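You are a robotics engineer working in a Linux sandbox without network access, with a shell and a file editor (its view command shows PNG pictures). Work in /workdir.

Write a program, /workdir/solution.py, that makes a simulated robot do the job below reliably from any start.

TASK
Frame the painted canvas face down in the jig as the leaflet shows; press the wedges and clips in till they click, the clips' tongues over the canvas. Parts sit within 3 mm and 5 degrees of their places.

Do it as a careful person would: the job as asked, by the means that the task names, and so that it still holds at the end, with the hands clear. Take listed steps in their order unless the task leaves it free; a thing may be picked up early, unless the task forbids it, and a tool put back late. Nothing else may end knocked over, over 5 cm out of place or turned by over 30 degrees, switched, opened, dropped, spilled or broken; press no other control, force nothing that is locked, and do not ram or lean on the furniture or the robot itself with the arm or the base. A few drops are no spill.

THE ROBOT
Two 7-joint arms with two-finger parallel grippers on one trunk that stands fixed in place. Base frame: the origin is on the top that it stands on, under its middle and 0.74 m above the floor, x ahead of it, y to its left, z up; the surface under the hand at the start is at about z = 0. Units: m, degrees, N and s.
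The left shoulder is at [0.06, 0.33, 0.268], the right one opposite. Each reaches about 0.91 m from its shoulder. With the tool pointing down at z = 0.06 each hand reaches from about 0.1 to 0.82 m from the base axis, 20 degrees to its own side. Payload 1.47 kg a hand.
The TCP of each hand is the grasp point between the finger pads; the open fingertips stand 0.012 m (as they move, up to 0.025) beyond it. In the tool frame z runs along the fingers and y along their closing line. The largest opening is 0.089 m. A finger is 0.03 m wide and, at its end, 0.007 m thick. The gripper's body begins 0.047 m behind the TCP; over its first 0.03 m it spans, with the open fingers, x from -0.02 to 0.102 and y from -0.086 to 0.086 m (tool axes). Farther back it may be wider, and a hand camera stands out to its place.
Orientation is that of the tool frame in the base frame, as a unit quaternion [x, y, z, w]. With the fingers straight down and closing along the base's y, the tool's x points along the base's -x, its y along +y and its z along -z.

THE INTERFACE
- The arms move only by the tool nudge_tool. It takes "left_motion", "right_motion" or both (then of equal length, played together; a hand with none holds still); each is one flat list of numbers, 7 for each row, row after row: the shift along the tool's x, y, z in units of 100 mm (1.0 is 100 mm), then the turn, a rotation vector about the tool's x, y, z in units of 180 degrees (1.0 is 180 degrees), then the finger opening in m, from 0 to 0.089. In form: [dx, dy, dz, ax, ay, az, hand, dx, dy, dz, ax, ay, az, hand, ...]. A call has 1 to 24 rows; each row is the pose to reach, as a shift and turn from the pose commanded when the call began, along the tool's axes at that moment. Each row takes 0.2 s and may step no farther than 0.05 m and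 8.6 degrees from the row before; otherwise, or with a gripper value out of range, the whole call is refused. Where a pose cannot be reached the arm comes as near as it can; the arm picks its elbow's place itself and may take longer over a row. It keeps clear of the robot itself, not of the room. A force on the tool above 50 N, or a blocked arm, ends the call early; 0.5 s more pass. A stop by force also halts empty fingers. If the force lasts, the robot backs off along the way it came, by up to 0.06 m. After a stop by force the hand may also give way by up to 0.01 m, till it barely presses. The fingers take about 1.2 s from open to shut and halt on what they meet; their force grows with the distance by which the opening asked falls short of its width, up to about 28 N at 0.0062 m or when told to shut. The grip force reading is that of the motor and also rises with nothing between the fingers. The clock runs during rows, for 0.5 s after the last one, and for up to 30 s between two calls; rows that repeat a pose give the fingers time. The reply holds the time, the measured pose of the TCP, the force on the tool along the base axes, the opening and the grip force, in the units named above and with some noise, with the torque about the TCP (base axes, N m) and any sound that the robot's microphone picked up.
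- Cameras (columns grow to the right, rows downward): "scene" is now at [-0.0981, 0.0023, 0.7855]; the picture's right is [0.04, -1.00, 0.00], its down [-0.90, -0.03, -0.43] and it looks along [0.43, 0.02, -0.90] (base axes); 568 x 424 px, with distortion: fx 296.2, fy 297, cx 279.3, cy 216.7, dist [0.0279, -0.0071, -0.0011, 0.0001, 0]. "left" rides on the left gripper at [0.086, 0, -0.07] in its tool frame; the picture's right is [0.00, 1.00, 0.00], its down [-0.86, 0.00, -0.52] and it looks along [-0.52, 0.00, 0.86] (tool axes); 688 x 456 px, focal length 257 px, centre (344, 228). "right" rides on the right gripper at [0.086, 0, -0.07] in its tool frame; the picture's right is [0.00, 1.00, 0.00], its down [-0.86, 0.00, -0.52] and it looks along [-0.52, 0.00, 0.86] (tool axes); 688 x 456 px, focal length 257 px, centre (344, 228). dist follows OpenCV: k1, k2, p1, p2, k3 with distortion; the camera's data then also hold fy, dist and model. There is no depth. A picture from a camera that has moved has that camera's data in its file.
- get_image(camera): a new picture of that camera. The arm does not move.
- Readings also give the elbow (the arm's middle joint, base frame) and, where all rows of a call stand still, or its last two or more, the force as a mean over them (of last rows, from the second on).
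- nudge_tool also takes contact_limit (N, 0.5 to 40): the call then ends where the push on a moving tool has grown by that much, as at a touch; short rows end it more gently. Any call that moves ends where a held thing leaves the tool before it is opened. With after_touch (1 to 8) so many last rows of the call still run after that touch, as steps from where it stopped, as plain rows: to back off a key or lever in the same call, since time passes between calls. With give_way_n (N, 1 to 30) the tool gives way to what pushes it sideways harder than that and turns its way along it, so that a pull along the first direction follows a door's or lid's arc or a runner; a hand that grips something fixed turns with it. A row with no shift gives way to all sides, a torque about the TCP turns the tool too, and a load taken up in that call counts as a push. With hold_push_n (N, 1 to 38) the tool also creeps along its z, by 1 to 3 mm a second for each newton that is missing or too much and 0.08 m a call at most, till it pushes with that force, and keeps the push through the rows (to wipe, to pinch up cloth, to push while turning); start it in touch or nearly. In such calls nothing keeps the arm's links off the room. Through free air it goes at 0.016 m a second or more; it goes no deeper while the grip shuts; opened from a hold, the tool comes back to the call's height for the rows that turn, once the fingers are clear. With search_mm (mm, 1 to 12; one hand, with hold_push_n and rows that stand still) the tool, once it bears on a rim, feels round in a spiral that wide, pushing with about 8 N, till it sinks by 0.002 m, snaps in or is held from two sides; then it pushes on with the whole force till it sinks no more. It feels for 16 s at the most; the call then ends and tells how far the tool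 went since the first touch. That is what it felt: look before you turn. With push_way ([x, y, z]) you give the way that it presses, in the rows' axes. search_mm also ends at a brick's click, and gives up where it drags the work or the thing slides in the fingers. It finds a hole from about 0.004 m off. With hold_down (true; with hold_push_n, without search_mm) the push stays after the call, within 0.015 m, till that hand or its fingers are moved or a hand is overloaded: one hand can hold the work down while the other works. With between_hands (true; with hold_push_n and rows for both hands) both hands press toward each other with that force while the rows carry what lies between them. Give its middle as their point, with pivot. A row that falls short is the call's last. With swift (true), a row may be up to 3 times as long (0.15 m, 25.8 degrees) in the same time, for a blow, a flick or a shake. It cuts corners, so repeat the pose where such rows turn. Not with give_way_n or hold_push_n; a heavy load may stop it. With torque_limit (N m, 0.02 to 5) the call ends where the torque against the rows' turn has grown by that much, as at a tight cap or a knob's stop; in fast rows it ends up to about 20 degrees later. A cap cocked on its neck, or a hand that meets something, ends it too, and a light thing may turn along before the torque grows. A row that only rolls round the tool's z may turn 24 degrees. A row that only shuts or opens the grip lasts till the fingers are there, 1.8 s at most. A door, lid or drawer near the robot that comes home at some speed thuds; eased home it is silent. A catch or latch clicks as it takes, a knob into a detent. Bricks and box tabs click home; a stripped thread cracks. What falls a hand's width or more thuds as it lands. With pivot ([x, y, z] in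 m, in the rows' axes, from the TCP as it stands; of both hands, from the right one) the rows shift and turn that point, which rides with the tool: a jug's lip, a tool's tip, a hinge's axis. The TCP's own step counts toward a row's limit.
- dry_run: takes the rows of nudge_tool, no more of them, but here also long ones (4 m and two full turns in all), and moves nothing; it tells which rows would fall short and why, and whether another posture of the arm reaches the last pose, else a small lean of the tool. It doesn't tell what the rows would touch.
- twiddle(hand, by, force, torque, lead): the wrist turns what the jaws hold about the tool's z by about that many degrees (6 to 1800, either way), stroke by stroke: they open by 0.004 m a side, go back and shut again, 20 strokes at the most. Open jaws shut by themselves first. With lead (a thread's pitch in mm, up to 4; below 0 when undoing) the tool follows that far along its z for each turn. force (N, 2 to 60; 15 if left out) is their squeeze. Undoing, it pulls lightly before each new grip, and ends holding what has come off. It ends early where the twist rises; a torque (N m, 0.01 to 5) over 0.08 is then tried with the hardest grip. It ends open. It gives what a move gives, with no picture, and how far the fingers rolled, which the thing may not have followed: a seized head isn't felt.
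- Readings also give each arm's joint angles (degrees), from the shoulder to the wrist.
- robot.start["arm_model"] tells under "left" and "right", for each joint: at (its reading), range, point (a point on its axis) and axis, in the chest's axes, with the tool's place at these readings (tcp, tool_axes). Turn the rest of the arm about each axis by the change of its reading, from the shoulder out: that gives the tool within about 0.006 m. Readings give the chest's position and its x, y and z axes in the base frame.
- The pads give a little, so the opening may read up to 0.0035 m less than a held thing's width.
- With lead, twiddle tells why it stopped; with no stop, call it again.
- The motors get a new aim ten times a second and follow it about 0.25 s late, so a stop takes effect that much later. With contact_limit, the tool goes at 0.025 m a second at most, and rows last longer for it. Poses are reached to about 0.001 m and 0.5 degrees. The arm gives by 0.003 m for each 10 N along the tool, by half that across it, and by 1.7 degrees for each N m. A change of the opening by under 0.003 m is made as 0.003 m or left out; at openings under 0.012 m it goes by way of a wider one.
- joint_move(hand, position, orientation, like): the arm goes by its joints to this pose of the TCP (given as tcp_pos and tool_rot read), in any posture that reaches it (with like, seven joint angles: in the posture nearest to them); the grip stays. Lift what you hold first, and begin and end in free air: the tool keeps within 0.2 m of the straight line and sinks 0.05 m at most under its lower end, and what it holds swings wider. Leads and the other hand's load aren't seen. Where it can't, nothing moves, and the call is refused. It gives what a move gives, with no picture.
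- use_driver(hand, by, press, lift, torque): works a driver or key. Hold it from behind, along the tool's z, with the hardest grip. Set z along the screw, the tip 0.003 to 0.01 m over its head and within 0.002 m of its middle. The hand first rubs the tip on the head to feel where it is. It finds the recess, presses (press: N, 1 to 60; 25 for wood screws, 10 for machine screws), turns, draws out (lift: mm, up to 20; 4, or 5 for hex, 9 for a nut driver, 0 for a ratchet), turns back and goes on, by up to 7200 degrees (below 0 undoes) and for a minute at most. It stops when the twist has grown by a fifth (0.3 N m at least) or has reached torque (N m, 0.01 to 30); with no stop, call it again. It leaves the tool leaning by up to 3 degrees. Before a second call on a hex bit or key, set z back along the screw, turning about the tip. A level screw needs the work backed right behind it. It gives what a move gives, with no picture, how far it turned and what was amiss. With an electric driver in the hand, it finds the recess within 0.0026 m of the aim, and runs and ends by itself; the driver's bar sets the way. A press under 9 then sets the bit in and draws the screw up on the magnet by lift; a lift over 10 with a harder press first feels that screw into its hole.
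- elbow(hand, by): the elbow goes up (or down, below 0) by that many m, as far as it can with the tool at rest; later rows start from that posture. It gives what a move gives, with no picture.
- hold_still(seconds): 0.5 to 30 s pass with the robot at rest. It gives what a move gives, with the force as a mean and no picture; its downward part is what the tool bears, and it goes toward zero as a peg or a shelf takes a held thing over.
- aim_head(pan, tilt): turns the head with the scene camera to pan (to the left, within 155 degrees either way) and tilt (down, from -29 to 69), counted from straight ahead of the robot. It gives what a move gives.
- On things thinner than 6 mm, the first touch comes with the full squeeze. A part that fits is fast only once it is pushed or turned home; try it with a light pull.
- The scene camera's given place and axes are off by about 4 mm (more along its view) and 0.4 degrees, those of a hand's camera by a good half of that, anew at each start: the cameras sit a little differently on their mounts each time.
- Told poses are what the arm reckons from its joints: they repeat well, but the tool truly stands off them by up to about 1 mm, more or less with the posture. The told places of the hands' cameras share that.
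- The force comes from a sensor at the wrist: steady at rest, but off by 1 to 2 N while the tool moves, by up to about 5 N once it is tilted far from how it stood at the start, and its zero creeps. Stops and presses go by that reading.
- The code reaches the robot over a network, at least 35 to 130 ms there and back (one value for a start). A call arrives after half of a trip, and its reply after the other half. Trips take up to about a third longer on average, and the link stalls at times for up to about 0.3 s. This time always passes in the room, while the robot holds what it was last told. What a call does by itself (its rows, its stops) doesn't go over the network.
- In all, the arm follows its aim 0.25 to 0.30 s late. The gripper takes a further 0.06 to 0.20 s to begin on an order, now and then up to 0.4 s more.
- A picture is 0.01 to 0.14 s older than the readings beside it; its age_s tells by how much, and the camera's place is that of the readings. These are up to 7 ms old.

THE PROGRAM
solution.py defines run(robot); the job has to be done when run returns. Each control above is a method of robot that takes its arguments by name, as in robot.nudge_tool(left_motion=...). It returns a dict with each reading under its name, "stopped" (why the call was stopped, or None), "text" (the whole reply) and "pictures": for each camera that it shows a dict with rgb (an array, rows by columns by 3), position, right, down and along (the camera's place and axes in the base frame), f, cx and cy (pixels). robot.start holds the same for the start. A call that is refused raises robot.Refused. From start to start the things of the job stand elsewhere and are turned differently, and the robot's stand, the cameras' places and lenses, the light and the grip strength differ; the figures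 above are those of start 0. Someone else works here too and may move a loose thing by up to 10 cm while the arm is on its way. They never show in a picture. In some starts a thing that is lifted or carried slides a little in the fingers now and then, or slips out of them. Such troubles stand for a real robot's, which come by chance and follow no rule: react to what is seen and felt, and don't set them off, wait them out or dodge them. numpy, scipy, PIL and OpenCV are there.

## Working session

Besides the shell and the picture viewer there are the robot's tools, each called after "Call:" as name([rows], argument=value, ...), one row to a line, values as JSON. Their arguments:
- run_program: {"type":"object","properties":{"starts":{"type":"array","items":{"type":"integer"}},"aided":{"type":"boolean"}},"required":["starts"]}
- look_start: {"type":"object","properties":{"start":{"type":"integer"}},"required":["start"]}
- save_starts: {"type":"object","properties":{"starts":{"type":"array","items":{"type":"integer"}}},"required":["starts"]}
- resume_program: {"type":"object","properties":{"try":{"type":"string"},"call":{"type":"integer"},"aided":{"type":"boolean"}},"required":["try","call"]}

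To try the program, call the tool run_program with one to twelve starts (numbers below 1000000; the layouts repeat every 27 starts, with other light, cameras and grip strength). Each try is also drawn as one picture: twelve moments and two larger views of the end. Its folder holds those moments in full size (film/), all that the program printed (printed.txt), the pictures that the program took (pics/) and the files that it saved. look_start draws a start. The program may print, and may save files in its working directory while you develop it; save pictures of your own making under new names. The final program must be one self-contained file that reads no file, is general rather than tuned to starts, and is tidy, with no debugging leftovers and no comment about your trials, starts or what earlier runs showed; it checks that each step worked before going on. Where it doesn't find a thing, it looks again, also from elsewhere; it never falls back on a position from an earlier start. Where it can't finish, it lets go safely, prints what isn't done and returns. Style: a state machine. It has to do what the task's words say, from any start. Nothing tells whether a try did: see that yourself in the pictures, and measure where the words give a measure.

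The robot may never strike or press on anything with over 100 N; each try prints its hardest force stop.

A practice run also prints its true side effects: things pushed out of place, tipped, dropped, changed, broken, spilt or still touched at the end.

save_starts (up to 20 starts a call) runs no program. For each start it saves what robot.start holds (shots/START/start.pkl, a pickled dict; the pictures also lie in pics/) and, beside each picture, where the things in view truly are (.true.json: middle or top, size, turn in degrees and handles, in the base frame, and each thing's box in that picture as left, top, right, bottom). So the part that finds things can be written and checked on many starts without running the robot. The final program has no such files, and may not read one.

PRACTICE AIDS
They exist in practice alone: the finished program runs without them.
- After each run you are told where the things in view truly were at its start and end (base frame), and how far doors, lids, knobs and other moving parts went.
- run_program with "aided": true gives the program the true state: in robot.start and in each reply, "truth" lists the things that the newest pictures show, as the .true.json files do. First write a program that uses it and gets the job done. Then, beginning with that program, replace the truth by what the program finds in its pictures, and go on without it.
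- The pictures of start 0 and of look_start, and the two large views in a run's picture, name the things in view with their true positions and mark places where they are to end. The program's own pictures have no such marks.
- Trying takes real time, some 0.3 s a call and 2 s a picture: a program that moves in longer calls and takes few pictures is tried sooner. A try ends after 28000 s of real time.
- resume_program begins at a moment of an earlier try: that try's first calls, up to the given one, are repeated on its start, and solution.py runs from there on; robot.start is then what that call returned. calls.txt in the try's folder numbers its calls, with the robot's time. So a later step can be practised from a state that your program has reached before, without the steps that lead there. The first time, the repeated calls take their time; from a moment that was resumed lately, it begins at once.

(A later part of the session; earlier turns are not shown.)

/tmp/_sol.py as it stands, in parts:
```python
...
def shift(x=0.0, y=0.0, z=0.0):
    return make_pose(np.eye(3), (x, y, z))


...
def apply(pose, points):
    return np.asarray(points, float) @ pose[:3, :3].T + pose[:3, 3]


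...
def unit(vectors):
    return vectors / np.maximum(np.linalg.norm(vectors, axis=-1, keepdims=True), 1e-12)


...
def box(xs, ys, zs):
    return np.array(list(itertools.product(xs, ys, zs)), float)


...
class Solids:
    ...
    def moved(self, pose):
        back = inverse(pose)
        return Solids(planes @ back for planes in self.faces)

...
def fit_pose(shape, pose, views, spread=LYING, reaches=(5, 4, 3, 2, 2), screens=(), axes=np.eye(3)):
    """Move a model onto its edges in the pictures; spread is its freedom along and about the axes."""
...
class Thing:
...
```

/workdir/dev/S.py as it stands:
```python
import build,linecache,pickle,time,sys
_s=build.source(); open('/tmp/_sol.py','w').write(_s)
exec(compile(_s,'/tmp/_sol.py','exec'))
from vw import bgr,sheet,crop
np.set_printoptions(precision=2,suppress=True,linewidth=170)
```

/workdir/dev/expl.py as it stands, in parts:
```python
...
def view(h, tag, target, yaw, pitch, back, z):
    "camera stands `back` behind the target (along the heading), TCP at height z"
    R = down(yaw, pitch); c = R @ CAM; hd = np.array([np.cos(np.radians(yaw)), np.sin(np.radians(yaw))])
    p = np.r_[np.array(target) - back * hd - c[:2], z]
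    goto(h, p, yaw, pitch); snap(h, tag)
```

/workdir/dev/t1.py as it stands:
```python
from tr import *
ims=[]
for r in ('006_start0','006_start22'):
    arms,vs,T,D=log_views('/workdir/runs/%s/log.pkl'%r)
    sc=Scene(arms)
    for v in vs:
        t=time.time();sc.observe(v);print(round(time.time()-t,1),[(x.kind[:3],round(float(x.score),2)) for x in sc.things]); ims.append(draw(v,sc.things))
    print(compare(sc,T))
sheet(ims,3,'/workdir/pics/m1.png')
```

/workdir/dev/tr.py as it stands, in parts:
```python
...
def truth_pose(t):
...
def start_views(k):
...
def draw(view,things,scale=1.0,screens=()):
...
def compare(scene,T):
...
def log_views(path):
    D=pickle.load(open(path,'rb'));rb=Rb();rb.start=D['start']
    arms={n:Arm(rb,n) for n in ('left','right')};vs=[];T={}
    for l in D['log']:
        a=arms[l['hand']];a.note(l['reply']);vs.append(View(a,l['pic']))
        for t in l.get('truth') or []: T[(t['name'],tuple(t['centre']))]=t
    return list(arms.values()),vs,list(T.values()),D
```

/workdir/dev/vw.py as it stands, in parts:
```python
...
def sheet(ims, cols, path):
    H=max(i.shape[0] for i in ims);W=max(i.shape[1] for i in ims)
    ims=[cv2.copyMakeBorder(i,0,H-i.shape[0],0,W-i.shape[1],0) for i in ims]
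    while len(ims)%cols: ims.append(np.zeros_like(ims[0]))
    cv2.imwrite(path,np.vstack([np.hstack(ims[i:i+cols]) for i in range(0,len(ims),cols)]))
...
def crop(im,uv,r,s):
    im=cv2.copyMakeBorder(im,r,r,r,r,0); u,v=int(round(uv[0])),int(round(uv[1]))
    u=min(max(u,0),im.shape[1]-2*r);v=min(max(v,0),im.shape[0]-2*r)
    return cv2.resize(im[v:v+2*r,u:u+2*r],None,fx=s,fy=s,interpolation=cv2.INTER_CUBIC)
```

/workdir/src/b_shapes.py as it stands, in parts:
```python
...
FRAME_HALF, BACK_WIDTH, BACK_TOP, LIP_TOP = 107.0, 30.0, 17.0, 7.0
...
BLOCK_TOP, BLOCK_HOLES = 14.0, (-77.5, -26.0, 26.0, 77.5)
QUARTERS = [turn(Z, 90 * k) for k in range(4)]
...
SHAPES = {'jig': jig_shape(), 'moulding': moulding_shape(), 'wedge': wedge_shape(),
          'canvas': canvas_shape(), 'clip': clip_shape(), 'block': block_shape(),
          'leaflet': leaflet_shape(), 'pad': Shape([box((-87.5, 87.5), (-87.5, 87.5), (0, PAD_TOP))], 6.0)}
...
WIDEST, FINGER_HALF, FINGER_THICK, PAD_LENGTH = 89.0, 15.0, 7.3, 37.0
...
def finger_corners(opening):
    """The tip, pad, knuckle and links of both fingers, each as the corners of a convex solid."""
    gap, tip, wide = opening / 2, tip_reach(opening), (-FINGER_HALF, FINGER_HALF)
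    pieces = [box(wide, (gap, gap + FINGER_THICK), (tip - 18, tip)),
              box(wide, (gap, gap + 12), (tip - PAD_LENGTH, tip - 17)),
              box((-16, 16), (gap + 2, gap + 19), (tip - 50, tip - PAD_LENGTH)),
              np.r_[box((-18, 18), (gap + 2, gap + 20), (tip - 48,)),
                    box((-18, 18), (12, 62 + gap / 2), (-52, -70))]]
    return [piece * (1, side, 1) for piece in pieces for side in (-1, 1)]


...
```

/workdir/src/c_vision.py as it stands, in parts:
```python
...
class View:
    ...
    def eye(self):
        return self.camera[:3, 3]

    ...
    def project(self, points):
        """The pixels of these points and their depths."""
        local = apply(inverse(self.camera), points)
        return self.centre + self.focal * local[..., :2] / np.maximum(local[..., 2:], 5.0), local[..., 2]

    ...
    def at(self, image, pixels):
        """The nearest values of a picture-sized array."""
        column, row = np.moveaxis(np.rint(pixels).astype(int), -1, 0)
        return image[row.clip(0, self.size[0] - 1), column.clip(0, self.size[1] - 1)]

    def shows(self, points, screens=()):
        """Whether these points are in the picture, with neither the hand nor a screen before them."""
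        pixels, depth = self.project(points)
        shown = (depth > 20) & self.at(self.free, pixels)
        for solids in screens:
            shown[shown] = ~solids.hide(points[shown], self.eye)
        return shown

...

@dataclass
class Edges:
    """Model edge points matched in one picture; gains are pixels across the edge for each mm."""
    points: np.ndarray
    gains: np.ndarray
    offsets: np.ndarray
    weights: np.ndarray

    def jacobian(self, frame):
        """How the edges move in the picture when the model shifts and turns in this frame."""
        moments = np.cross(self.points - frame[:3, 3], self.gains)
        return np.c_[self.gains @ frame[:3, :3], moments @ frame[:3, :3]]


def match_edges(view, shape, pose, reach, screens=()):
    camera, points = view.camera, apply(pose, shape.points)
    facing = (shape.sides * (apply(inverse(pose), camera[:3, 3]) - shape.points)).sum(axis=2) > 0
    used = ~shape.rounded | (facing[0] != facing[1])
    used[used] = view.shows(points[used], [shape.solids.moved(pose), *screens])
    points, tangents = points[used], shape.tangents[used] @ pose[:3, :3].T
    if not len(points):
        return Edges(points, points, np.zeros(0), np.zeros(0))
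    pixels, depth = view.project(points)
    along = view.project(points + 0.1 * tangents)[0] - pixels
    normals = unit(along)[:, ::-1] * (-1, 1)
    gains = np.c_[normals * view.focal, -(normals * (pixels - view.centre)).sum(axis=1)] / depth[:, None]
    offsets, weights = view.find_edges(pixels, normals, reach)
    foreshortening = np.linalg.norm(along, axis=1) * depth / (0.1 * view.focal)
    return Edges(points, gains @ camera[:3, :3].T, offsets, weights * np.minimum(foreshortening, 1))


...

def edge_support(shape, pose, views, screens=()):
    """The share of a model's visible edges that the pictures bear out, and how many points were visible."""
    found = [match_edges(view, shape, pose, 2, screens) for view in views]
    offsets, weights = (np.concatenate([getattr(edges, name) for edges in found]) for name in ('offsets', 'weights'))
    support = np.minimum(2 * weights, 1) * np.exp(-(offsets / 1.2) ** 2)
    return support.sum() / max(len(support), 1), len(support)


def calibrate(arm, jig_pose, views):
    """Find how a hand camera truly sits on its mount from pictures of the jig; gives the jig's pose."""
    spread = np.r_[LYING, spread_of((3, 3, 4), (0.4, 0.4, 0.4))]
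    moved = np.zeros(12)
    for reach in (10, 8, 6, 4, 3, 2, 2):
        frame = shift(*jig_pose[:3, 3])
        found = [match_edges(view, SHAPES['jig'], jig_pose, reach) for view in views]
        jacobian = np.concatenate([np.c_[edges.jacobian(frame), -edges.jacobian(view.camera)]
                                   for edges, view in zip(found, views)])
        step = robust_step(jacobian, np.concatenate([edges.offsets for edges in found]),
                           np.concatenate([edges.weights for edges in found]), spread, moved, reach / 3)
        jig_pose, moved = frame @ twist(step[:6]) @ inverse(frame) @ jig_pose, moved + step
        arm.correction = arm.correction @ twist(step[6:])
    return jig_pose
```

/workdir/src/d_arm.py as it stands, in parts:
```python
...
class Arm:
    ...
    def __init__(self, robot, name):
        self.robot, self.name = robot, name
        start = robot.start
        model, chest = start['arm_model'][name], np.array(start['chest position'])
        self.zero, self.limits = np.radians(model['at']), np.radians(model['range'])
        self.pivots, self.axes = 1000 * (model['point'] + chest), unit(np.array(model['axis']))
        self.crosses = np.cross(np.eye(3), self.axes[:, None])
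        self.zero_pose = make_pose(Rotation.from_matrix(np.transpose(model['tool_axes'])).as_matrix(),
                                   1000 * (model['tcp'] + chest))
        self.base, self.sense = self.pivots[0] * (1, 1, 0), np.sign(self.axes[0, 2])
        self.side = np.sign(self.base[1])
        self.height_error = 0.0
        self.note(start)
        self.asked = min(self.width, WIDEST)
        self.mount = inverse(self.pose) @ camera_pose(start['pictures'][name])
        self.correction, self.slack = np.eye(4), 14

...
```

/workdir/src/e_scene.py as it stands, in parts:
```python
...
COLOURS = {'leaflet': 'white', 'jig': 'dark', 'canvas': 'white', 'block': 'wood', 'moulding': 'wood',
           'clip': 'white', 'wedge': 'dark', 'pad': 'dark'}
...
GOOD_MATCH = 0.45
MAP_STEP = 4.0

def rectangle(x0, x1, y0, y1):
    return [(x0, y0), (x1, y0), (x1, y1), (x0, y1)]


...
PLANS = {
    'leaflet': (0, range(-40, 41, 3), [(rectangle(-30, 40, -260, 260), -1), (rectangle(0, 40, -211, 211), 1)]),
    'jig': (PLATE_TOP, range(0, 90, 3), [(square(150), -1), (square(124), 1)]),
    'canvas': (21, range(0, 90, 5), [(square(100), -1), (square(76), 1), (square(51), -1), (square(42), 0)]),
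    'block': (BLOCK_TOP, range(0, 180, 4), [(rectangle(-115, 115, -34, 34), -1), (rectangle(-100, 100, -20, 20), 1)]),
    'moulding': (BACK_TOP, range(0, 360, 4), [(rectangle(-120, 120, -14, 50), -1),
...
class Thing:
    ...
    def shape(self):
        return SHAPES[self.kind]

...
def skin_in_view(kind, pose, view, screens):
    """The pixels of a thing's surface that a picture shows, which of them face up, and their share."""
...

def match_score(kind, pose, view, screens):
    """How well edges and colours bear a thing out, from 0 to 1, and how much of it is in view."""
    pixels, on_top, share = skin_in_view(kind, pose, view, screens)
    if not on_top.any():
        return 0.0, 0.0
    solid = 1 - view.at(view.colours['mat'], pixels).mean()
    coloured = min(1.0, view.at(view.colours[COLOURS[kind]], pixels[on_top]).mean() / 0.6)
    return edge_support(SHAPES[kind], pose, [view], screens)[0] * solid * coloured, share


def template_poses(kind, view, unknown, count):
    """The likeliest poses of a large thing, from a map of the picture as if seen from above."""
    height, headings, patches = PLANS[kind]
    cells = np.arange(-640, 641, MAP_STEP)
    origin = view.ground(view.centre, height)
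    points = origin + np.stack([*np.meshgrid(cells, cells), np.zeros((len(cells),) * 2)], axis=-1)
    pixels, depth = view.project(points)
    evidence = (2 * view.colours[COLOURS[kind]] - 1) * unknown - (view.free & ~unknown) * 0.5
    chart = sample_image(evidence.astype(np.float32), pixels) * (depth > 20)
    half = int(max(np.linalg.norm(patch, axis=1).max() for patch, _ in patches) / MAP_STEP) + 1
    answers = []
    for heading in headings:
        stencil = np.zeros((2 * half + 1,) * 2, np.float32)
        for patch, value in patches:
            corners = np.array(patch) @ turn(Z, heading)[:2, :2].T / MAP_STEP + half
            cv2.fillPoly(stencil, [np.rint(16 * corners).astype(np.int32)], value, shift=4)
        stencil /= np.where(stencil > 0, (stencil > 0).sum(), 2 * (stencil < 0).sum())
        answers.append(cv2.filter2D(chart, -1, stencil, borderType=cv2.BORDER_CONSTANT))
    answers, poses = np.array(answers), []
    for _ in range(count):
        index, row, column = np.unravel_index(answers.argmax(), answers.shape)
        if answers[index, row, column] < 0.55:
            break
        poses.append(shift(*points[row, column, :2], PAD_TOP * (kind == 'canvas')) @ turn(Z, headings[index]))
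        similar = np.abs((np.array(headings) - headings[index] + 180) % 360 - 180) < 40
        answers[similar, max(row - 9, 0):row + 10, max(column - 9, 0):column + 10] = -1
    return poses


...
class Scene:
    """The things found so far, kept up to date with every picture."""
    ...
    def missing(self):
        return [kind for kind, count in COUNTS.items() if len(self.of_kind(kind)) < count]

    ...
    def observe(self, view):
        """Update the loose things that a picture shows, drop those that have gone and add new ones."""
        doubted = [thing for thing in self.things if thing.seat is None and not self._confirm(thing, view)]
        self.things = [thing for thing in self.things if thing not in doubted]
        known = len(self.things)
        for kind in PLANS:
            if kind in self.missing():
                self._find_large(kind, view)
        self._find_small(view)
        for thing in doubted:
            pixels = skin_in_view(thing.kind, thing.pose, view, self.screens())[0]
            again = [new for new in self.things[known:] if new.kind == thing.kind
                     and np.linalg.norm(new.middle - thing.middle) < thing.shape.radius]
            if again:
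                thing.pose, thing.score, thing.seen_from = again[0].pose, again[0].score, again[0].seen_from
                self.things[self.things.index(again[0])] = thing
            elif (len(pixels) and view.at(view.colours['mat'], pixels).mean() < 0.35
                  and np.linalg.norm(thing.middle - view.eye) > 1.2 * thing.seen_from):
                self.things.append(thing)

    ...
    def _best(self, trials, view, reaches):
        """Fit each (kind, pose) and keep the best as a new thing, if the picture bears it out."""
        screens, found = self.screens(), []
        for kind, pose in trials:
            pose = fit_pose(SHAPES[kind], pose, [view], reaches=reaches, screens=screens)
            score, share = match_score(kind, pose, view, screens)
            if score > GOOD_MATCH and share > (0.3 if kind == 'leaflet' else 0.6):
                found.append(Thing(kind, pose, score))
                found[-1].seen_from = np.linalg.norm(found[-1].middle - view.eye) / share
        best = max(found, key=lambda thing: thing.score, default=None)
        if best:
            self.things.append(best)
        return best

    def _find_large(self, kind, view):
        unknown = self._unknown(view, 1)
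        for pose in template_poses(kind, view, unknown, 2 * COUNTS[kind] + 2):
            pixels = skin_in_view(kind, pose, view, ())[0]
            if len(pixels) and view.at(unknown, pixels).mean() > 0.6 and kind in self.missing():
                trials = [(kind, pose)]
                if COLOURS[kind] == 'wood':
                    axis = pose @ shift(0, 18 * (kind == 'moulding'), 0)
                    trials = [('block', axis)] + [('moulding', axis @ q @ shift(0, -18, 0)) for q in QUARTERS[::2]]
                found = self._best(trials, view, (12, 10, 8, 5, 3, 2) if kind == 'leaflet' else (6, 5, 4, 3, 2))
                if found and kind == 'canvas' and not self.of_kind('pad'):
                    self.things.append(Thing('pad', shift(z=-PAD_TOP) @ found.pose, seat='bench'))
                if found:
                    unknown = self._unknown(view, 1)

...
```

View /workdir/pics/m1.png

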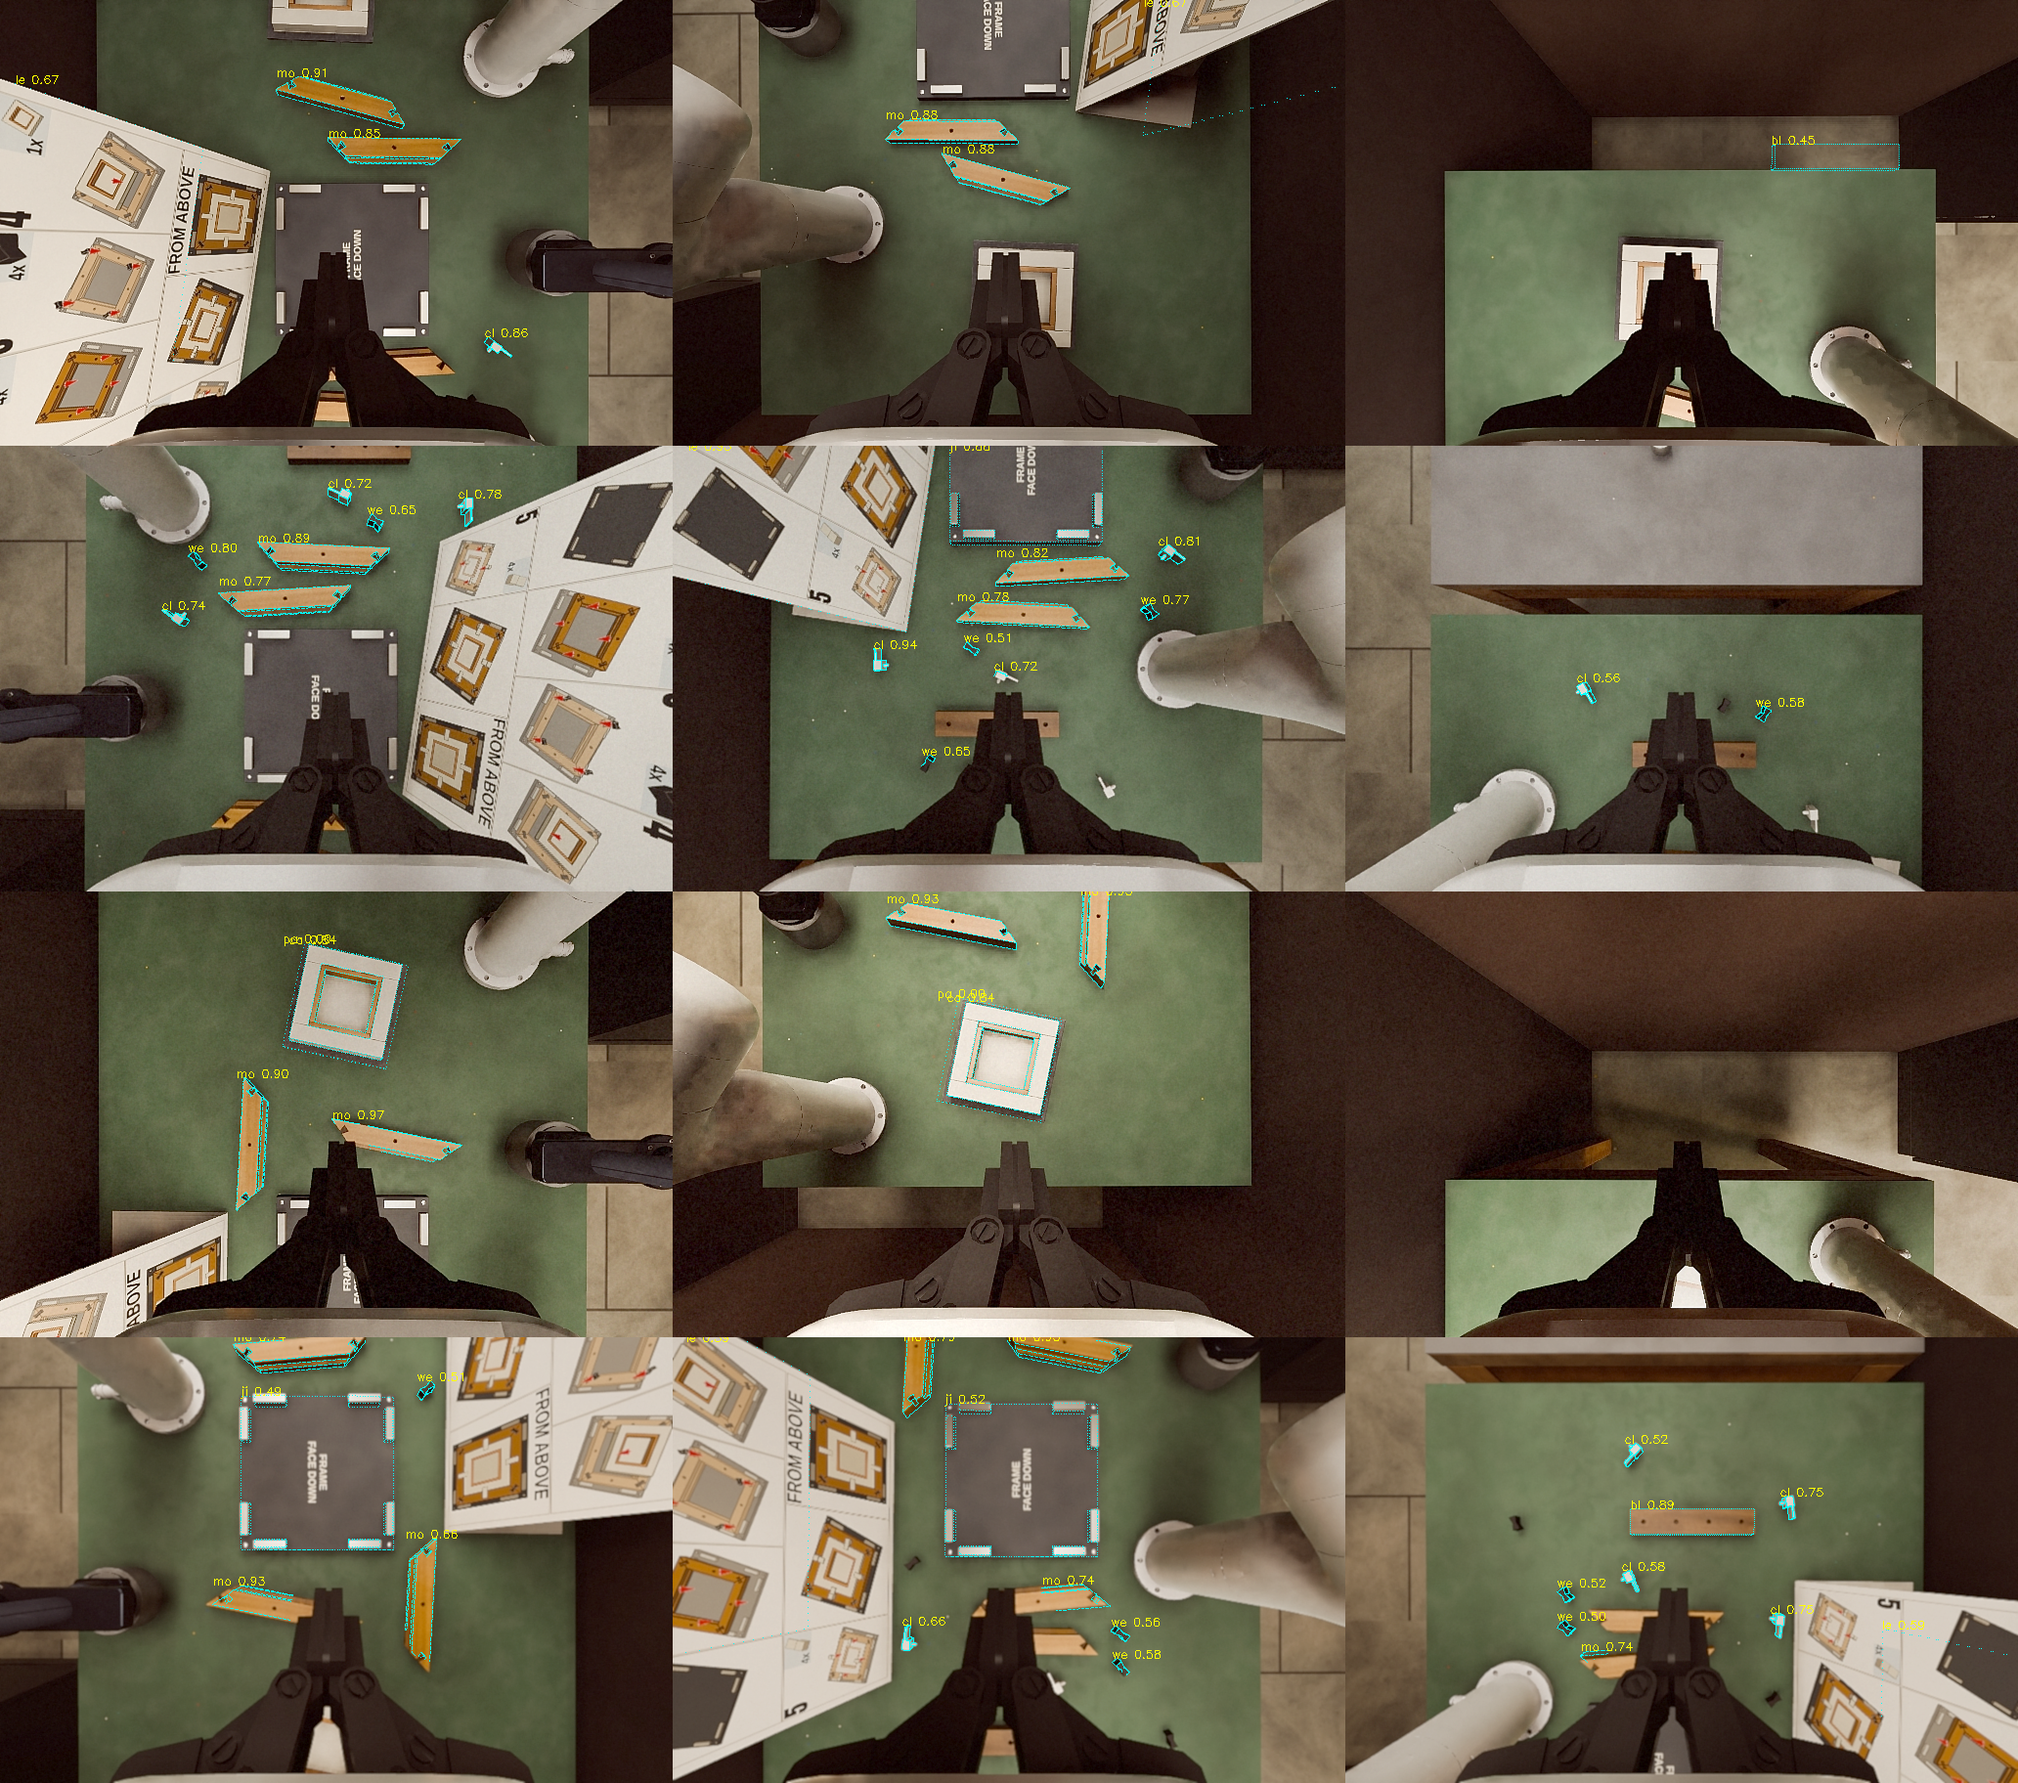

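```bash
cd /workdir/src && python3 - <<'EOF'
import re
s=open('b_shapes.py').read()
s=s.replace('''              box((-16, 16), (gap + 2, gap + 19), (tip - 50, tip - PAD_LENGTH)),
              np.r_[box((-18, 18), (gap + 2, gap + 20), (tip - 48,)),
                    box((-18, 18), (12, 62 + gap / 2), (-52, -70))]]''','''              box((-12, 12), (gap + 2, gap + 17), (tip - 50, tip - PAD_LENGTH)),
              np.r_[box((-12, 12), (gap + 2, gap + 17), (tip - 48,)),
                    box((-12, 12), (12, 62 + gap / 4), (-53, -70))]]''')
open('b_shapes.py','w').write(s)
s=open('c_vision.py').read()
s=s.replace('''    weights: np.ndarray

''','''    weights: np.ndarray
    outline: np.ndarray     # whether each lies where the surface turns away from the camera

''')
s=s.replace('''    used = ~shape.rounded | (facing[0] != facing[1])
''','''    outline = facing[0] != facing[1]
    used = outline | ~shape.rounded
''')
s=s.replace("return Edges(points, points, np.zeros(0), np.zeros(0))","return Edges(points, points, np.zeros(0), np.zeros(0), outline[used])")
s=s.replace("offsets, weights * np.minimum(foreshortening, 1))","offsets, weights * np.minimum(foreshortening, 1), outline[used])")
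a=s.index('def edge_support');b=s.index('def calibrate')
s=s[:a]+'''def edge_support(shape, pose, view, screens=()):
    """The share of a model's edges that a picture bears out, for the worst of three directions."""
    edges = match_edges(view, shape, pose, 3, screens)
    support = np.minimum(4 * edges.weights, 1) * np.exp(-(edges.offsets / 1.5) ** 2)
    bearing = (unit(edges.gains) @ pose[:3, :3]) ** 2 * np.where(edges.outline, 1.0, 0.3)[:, None]
    slack = 0.01 * bearing.sum() + 1e-6
    return ((support @ bearing + slack * support.sum() / max(len(support), 1)) / (bearing.sum(axis=0) + slack)).min()


'''+s[b:]
open('c_vision.py','w').write(s)
s=open('e_scene.py').read()
a=s.index('def match_score');b=s.index('def template_poses')
s=s[:a]+'''def mat_around(kind, pose, view, screens):
    """How much of the bench just around a thing's foot looks like the mat."""
    corners = apply(pose, SHAPES[kind].corners)
    outline = cv2.convexHull(corners[corners[:, 2] < 45, :2].astype(np.float32))[:, 0].astype(float)
    sides = np.roll(outline, -1, axis=0) - outline
    outward = unit(sides)[:, ::-1] * (1, -1) * (24 if kind == 'canvas' else 9)
    points = np.concatenate([start + out + np.arange(0, 1, 8 / max(np.linalg.norm(side), 8))[:, None] * side
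                             for start, out, side in zip(outline, outward, sides)])
    points = np.c_[points, np.full(len(points), 0.5)]
    points = points[view.shows(points, [SHAPES[kind].coarse.moved(pose), *screens])]
    return (view.at(view.colours['mat'], view.project(points)[0]).sum() + 1) / (len(points) + 1)


def match_score(kind, pose, view, screens):
    """How well edges and colours bear a thing out, from 0 to 1, and how much of it is in view."""
    pixels, on_top, share = skin_in_view(kind, pose, view, screens)
    if not on_top.any():
        return 0.0, 0.0
    solid = 1 - view.at(view.colours['mat'], pixels).mean()
    coloured = min(1.0, view.at(view.colours[COLOURS[kind]], pixels[on_top]).mean() / 0.6)
    return edge_support(SHAPES[kind], pose, view, screens) * solid * coloured, share


'''+s[b:]
s=s.replace('''            if score > GOOD_MATCH and share > (0.3 if kind == 'leaflet' else 0.6):''','''            if (score > GOOD_MATCH and share > (0.3 if kind == 'leaflet' else 0.55)
                    and mat_around(kind, pose, view, screens) > 0.45):''')
s=s.replace("MAP_STEP = 4.0","MAP_STEP = 5.0").replace("np.arange(-640, 641, MAP_STEP)","np.arange(-560, 561, MAP_STEP)")
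a=s.index("    'block': (BLOCK_TOP");b=s.index('}\n\n\n@dataclass')
s=s[:a]+"""    'moulding': (BACK_TOP, range(0, 180, 4), [(rectangle(-118, 118, -33, 33), -1), (rectangle(-95, 95, -17, 17), 1)]),
"""+s[b:]
s=s.replace('''            if kind in self.missing():
                self._find_large(kind, view)''','''            if any(COLOURS[wanted] == 'wood' if kind == 'moulding' else wanted == kind for wanted in self.missing()):
                self._find_large(kind, view)''')
s=s.replace('''> 0.6 and kind in self.missing():
                trials = [(kind, pose)]
                if COLOURS[kind] == 'wood':
                    axis = pose @ shift(0, 18 * (kind == 'moulding'), 0)
                    trials = [('block', axis)] + [('moulding', axis @ q @ shift(0, -18, 0)) for q in QUARTERS[::2]]
''','''> 0.6:
                trials = [(kind, pose)]
                if kind == 'moulding':
                    trials = [('block', pose)] + [(kind, pose @ half @ shift(along, -17))
                                                  for half in QUARTERS[::2] for along in (-8, 8)]
''')
s=s.replace("COUNTS[kind] + 2):","COUNTS[kind] + 3):")
s=s.replace("[(rectangle(-30, 40, -260, 260), -1), (rectangle(0, 40, -211, 211), 1)]","[(rectangle(-30, 20, -240, 240), -1), (rectangle(0, 20, -211, 211), 1)]")
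s=s.replace("- (view.free & ~unknown) * 0.5\n","- (view.free & ~unknown) * 0.5\n")
s=s.replace("answers[similar, max(row - 9, 0):row + 10, max(column - 9, 0):column + 10] = -1","answers[similar, max(row - 6, 0):row + 7, max(column - 6, 0):column + 7] = -1")
s=s.replace("headings[index] + 180) % 360 - 180) < 40","headings[index] + 45) % 90 - 45) < 25")
open('e_scene.py','w').write(s)
s=open('d_arm.py').read()
s=s.replace("np.eye(4), 14","np.eye(4), 10")
open('d_arm.py','w').write(s)
EOF
cd ../dev; python3 t1.py; cat > t2.py <<'EOF'
from tr import *
ims=[]
for k in (1,4,5,9,11,13,15,16,17,18,19,20,21,22,23,24,25):
    vs,T=start_views(k);sc=Scene([v.arm for v in vs])
    for v in vs: sc.observe(v)
    vis=[]
    for t in T:
        kk,P=truth_pose(t)
        if kk in SHAPES and any(v.shows(apply(P,SHAPES[kk].points)).mean()>0.8 and np.linalg.norm(P[:3,3]-v.eye)<600 for v in vs) or kk=='leaflet' or any(x.kind==kk and np.linalg.norm(x.middle-np.array(t['centre'])*1000)<20 for x in sc.things): vis.append(t)
    print(k,compare(sc,vis))
EOF
python3 t2.py
```

```text
1.5 [('jig', 0.75), ('mou', 0.73), ('mou', 0.91), ('cli', 0.89)]
1.2 [('jig', 0.75), ('mou', 0.89), ('mou', 0.9), ('cli', 0.89)]
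0.8 [('jig', 0.75), ('mou', 0.89), ('mou', 0.9), ('cli', 0.89)]
1.5 [('jig', 0.72), ('mou', 0.89), ('mou', 0.9), ('cli', 0.75), ('lea', 0.95), ('mou', 0.78), ('mou', 0.71), ('blo', 0.89), ('cli', 0.67), ('cli', 0.84), ('wed', 0.68), ('wed', 0.77)]
0.5 [('jig', 0.82), ('mou', 0.89), ('mou', 0.9), ('cli', 0.8), ('lea', 0.95), ('mou', 0.84), ('mou', 0.73), ('blo', 0.71), ('cli', 0.51), ('cli', 0.94), ('wed', 0.53), ('wed', 0.82), ('wed', 0.69), ('cli', 0.78)]
0.3 [('jig', 0.82), ('mou', 0.89), ('mou', 0.9), ('cli', 0.8), ('lea', 0.95), ('mou', 0.84), ('mou', 0.73), ('blo', 0.71), ('cli', 0.51), ('cli', 0.94), ('wed', 0.53), ('wed', 0.82), ('wed', 0.63), ('cli', 0.54), ('wed', 0.59)]
jig[303.   0.] 0.82, EXTRA moul[ 237. -178.] 0.89, EXTRA moul[ 319. -264.] 0.90, EXTRA clip[ 66. 149.] 0.80, EXTRA leaf[548.  53.] 0.95, EXTRA moul[246. 168.] 0.84, EXTRA moul[307. 240.] 0.73, EXTRA bloc[349. 420.] 0.71, EXTRA clip[335. 348.] 0.51, EXTRA clip[538. 315.] 0.94, EXTRA wedg[392. 297.] 0.53, EXTRA wedg[100. 236.] 0.82, EXTRA wedg[465. 486.] 0.63, EXTRA clip[172. 517.] 0.54, EXTRA wedg[401. 500.] 0.59
1.2 [('can', 0.87), ('pad', 0.0), ('mou', 0.73), ('mou', 0.81), ('wed', 0.63)]
0.7 [('can', 0.89), ('pad', 0.0), ('mou', 0.73), ('mou', 0.88), ('wed', 0.63)]
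0.5 [('can', 0.89), ('pad', 0.0), ('mou', 0.73), ('mou', 0.88), ('wed', 0.63)]
1.7 [('can', 0.89), ('pad', 0.0), ('mou', 0.75), ('mou', 0.88), ('lea', 0.94), ('mou', 0.76), ('wed', 0.49)]
1.6 [('can', 0.89), ('pad', 0.0), ('mou', 0.88), ('lea', 0.61), ('mou', 0.76), ('mou', 0.74), ('wed', 0.54), ('cli', 0.73), ('wed', 0.55), ('wed', 0.48)]
2.1 [('can', 0.89), ('pad', 0.0), ('mou', 0.88), ('lea', 0.61), ('mou', 0.76), ('mou', 0.74), ('wed', 0.54), ('blo', 0.78), ('cli', 0.59), ('cli', 0.76), ('cli', 0.81), ('wed', 0.58), ('cli', 0.82), ('wed', 0.56)]
mo 6/0/0.76, MISS moul[292. 459.], mo 4/0/0.88, mo 7/1/0.74, ca 4/0/0.89, we 6/2/0.54, cl 6/0/0.59, we 6/2/0.58, cl 6/0/0.81, MISS wedg[ 66. 618.], cl 3/0/0.82, we 6/1/0.56, cl 2/0/0.76, bl 4/0/0.78, le 2/1/0.61
1 mo 3/0/0.72, mo 1/1/0.75, mo 2/0/0.73, cl 1/0/0.88, we 2/1/0.74, cl 3/0/0.57, we 1/1/0.77, cl 3/0/0.91, we 3/2/0.68, cl 3/0/0.74, bl 2/0/0.78, le 8/0/0.48, jig[305. -99.] 0.72
4 mo 4/0/0.77, mo 4/0/0.86, mo 4/0/0.83, ca 5/0/0.84, we 4/2/0.66, cl 3/0/0.81, cl 5/0/0.85, we 2/2/0.63, cl 4/0/0.77, bl 3/0/0.93, le 4/0/0.54, jig[308. -99.] 0.75
5 mo 5/0/0.70, mo 0/0/0.90, mo 4/1/0.86, mo 2/0/0.64, cl 5/0/0.49, cl 3/0/0.72, cl 1/0/0.92, le 4/0/0.55, bl 2/0/0.98
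9 mo 3/1/0.64, mo 7/1/0.74, mo 5/0/0.79, mo 4/0/0.87, we 5/1/0.78, cl 7/0/0.74, MISS wedg[284. 259.], we 4/2/0.74, cl 7/0/0.50, le 4/0/0.98, bl 8/0/0.72, jig[ 308. -102.] 0.63
11 mo 4/0/0.74, mo 1/0/0.68, mo 4/1/0.81, mo 4/0/0.73, ca 5/0/0.69, we 1/2/0.51, cl 1/0/0.84, we 1/1/0.76, cl 1/0/0.83, we 1/3/0.53, cl 12/0/0.46 up[1. 0. 0.], bl 1/0/0.91, le 2/0/0.91, jig[306. -97.] 0.73
13 mo 4/0/0.75, mo 4/1/0.75, mo 3/0/0.62, mo 4/0/0.88, ca 4/0/0.80, cl 4/0/0.70, we 2/3/0.65, cl 3/0/0.69, MISS wedg[487. 406.], we 2/1/0.56, cl 2/0/0.77, le 3/1/0.69, bl 3/0/0.89, jig[301. 102.] 0.75
15 mo 2/0/0.86, mo 2/0/0.92, mo 2/1/0.78, ca 4/0/0.63, we 2/1/0.72, MISS clip[284. -49.], we 0/2/0.72, le 3/0/0.90, bl 2/0/0.95, EXTRA bloc[273.  -9.] 0.53
16 mo 3/0/0.87, mo 3/0/0.77, ca 2/1/0.81, cl 14/0/0.67, cl 1/0/0.71, cl 5/0/0.71, MISS wedg[254. 516.], le 2/1/0.68, bl 5/0/0.57
17 mo 2/0/0.79, mo 4/0/0.82, cl 3/0/0.74, we 3/3/0.53, cl 2/0/0.74, cl 2/0/0.73, le 1/0/0.68, bl 2/0/0.80, EXTRA wedg[ 427. -489.] 0.54
18 mo 3/0/0.83, mo 5/0/0.73, we 2/1/0.55, MISS wedg[331. 210.], cl 2/0/0.85, le 2/1/0.78, bl 2/0/0.78
19 mo 3/0/0.67, MISS wedg[317. 293.], MISS clip[412. 369.], we 4/1/0.67, we 4/0/0.64, MISS leaf[481.  23.]
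20 mo 7/0/0.76, mo 7/0/0.75, we 9/2/0.58, cl 2/0/0.69, we 8/2/0.65, cl 4/0/0.75, cl 6/0/0.67, le 7/1/0.69, bl 7/0/0.83, jig[ 311. -198.] 0.68, EXTRA clip[ 517. -252.] 0.48
21 mo 7/3/0.55, mo 3/0/0.74, mo 4/0/0.80, mo 4/0/0.82, cl 2/0/0.81, we 3/2/0.57, we 2/3/0.53, we 4/1/0.70, cl 3/0/0.80, le 3/0/0.61, bl 3/0/0.96, jig[301. -99.] 0.67
22 mo 11/0/0.91, mo 10/0/0.91, mo 3/0/0.82, MISS wedg[481. 334.], cl 5/0/0.69, we 6/90/0.57 up[1. 0. 0.], cl 8/0/0.77, we 6/0/0.65, cl 2/0/0.78, we 8/3/0.57, le 4/0/0.87, bl 6/0/0.75, jig[306. 202.] 0.46
23 mo 4/0/0.80, mo 6/1/0.70, mo 4/0/0.65, mo 4/0/0.87, ca 4/0/0.83, cl 11/0/0.82, we 3/90/0.75 up[-0.  1. -0.], cl 4/0/0.82, we 4/0/0.73, cl 3/0/0.82, we 7/1/0.63, le 7/1/0.71, bl 8/0/0.85, jig[ 302. -102.] 0.71
24 mo 2/0/0.79, mo 4/0/0.85, mo 2/0/0.82, cl 1/0/0.75, cl 2/0/0.85, we 3/0/0.61, cl 2/0/0.71, we 2/90/0.64 up[ 1. -0. -0.], le 2/0/0.59, bl 1/0/0.96
25 mo 5/0/0.75, we 6/3/0.53, cl 2/0/0.82, we 6/3/0.54, cl 3/0/0.77, we 5/2/0.62, cl 2/0/0.80, we 1/3/0.56, cl 2/0/0.80 up[-0. -0. -1.], MISS leaf[ 538. -106.]
```

```bash
cd /workdir/dev; cat > t3.py <<'EOF'
from tr import *
arms,vs,T,D=log_views('/workdir/runs/006_start22/log.pkl')
sc=Scene(arms);ims=[]
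def parts(kind,pose,v):
    pixels,on_top,share=skin_in_view(kind,pose,v,())
    return 'edge %.2f solid %.2f col %.2f share %.2f around %.2f'%(edge_support(SHAPES[kind],pose,v),1-v.at(v.colours['mat'],pixels).mean(),v.at(v.colours[COLOURS[kind]],pixels[on_top]).mean(),share,mat_around(kind,pose,v,()))
for v in vs[3:5]:
    P=fit_pose(SHAPES['jig'],shift(306,200),[v],reaches=(6,5,4,3,2));print(P[:3,3],parts('jig',P,v),v.grain)
    e=match_edges(v,SHAPES['jig'],P,3);print(np.percentile(e.weights[e.outline],[10,30,50,70,90]),np.percentile(abs(e.offsets[e.outline]),[10,30,50,70,90]))
    uv=v.project(P[:3,3])[0]*4
    ims.append(crop(draw(v,[Thing('jig',P)],4),uv,400,1))
    c=v.colours;ims.append(crop((255*np.dstack([c['white'],c['mat']+c['white'],c['wood']+c['white']])).astype(np.uint8),uv/4,100,4))
v=vs[5]
for t in T:
    k,P=truth_pose(t)
    if k=='wedge':
        P=fit_pose(SHAPES[k],P,[v]);print(P[:3,3],parts(k,P,v))
        ims.append(crop(draw(v,[Thing(k,P)],8),v.project(P[:3,3])[0]*8,160,1))
sheet(ims[:2]+[np.hstack(ims[4:6]),np.hstack(ims[6:8])],2,'/workdir/pics/m1.png')
EOF
python3 t3.py
```

```text
[300.81 199.87   0.  ] edge 0.35 solid 1.00 col 0.86 share 1.00 around 0.73 0.07422581315040588
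[0.28 1.   1.   1.   1.  ] [0.41 0.74 1.5  1.94 2.66]
[308.71 199.86   0.  ] edge 0.43 solid 1.00 col 0.86 share 1.00 around 0.73 0.07486853003501892
[0.35 0.87 1.   1.   1.  ] [0.36 0.81 1.23 1.66 2.47]
[481. 334.   0.] edge 0.00 solid nan col nan share 0.00 around 1.00
[144.2  503.36   0.  ] edge 0.53 solid 0.32 col 0.88 share 1.00 around 0.84
[ 66.44 617.    -0.  ] edge 0.42 solid 0.19 col 0.72 share 1.00 around 0.82
[145.02 450.67   0.  ] edge 0.53 solid 0.23 col 0.64 share 1.00 around 0.73/workdir/dev/t3.py:6: RuntimeWarning: Mean of empty slice.
  return 'edge %.2f solid %.2f col %.2f share %.2f around %.2f'%(edge_support(SHAPES[kind],pose,v),1-v.at(v.colours['mat'],pixels).mean(),v.at(v.colours[COLOURS[kind]],pixels[on_top]).mean(),share,mat_around(kind,pose,v,()))
numpy/_core/_methods.py:144: RuntimeWarning: invalid value encountered in divide
  ret = ret.dtype.type(ret / rcount)
```

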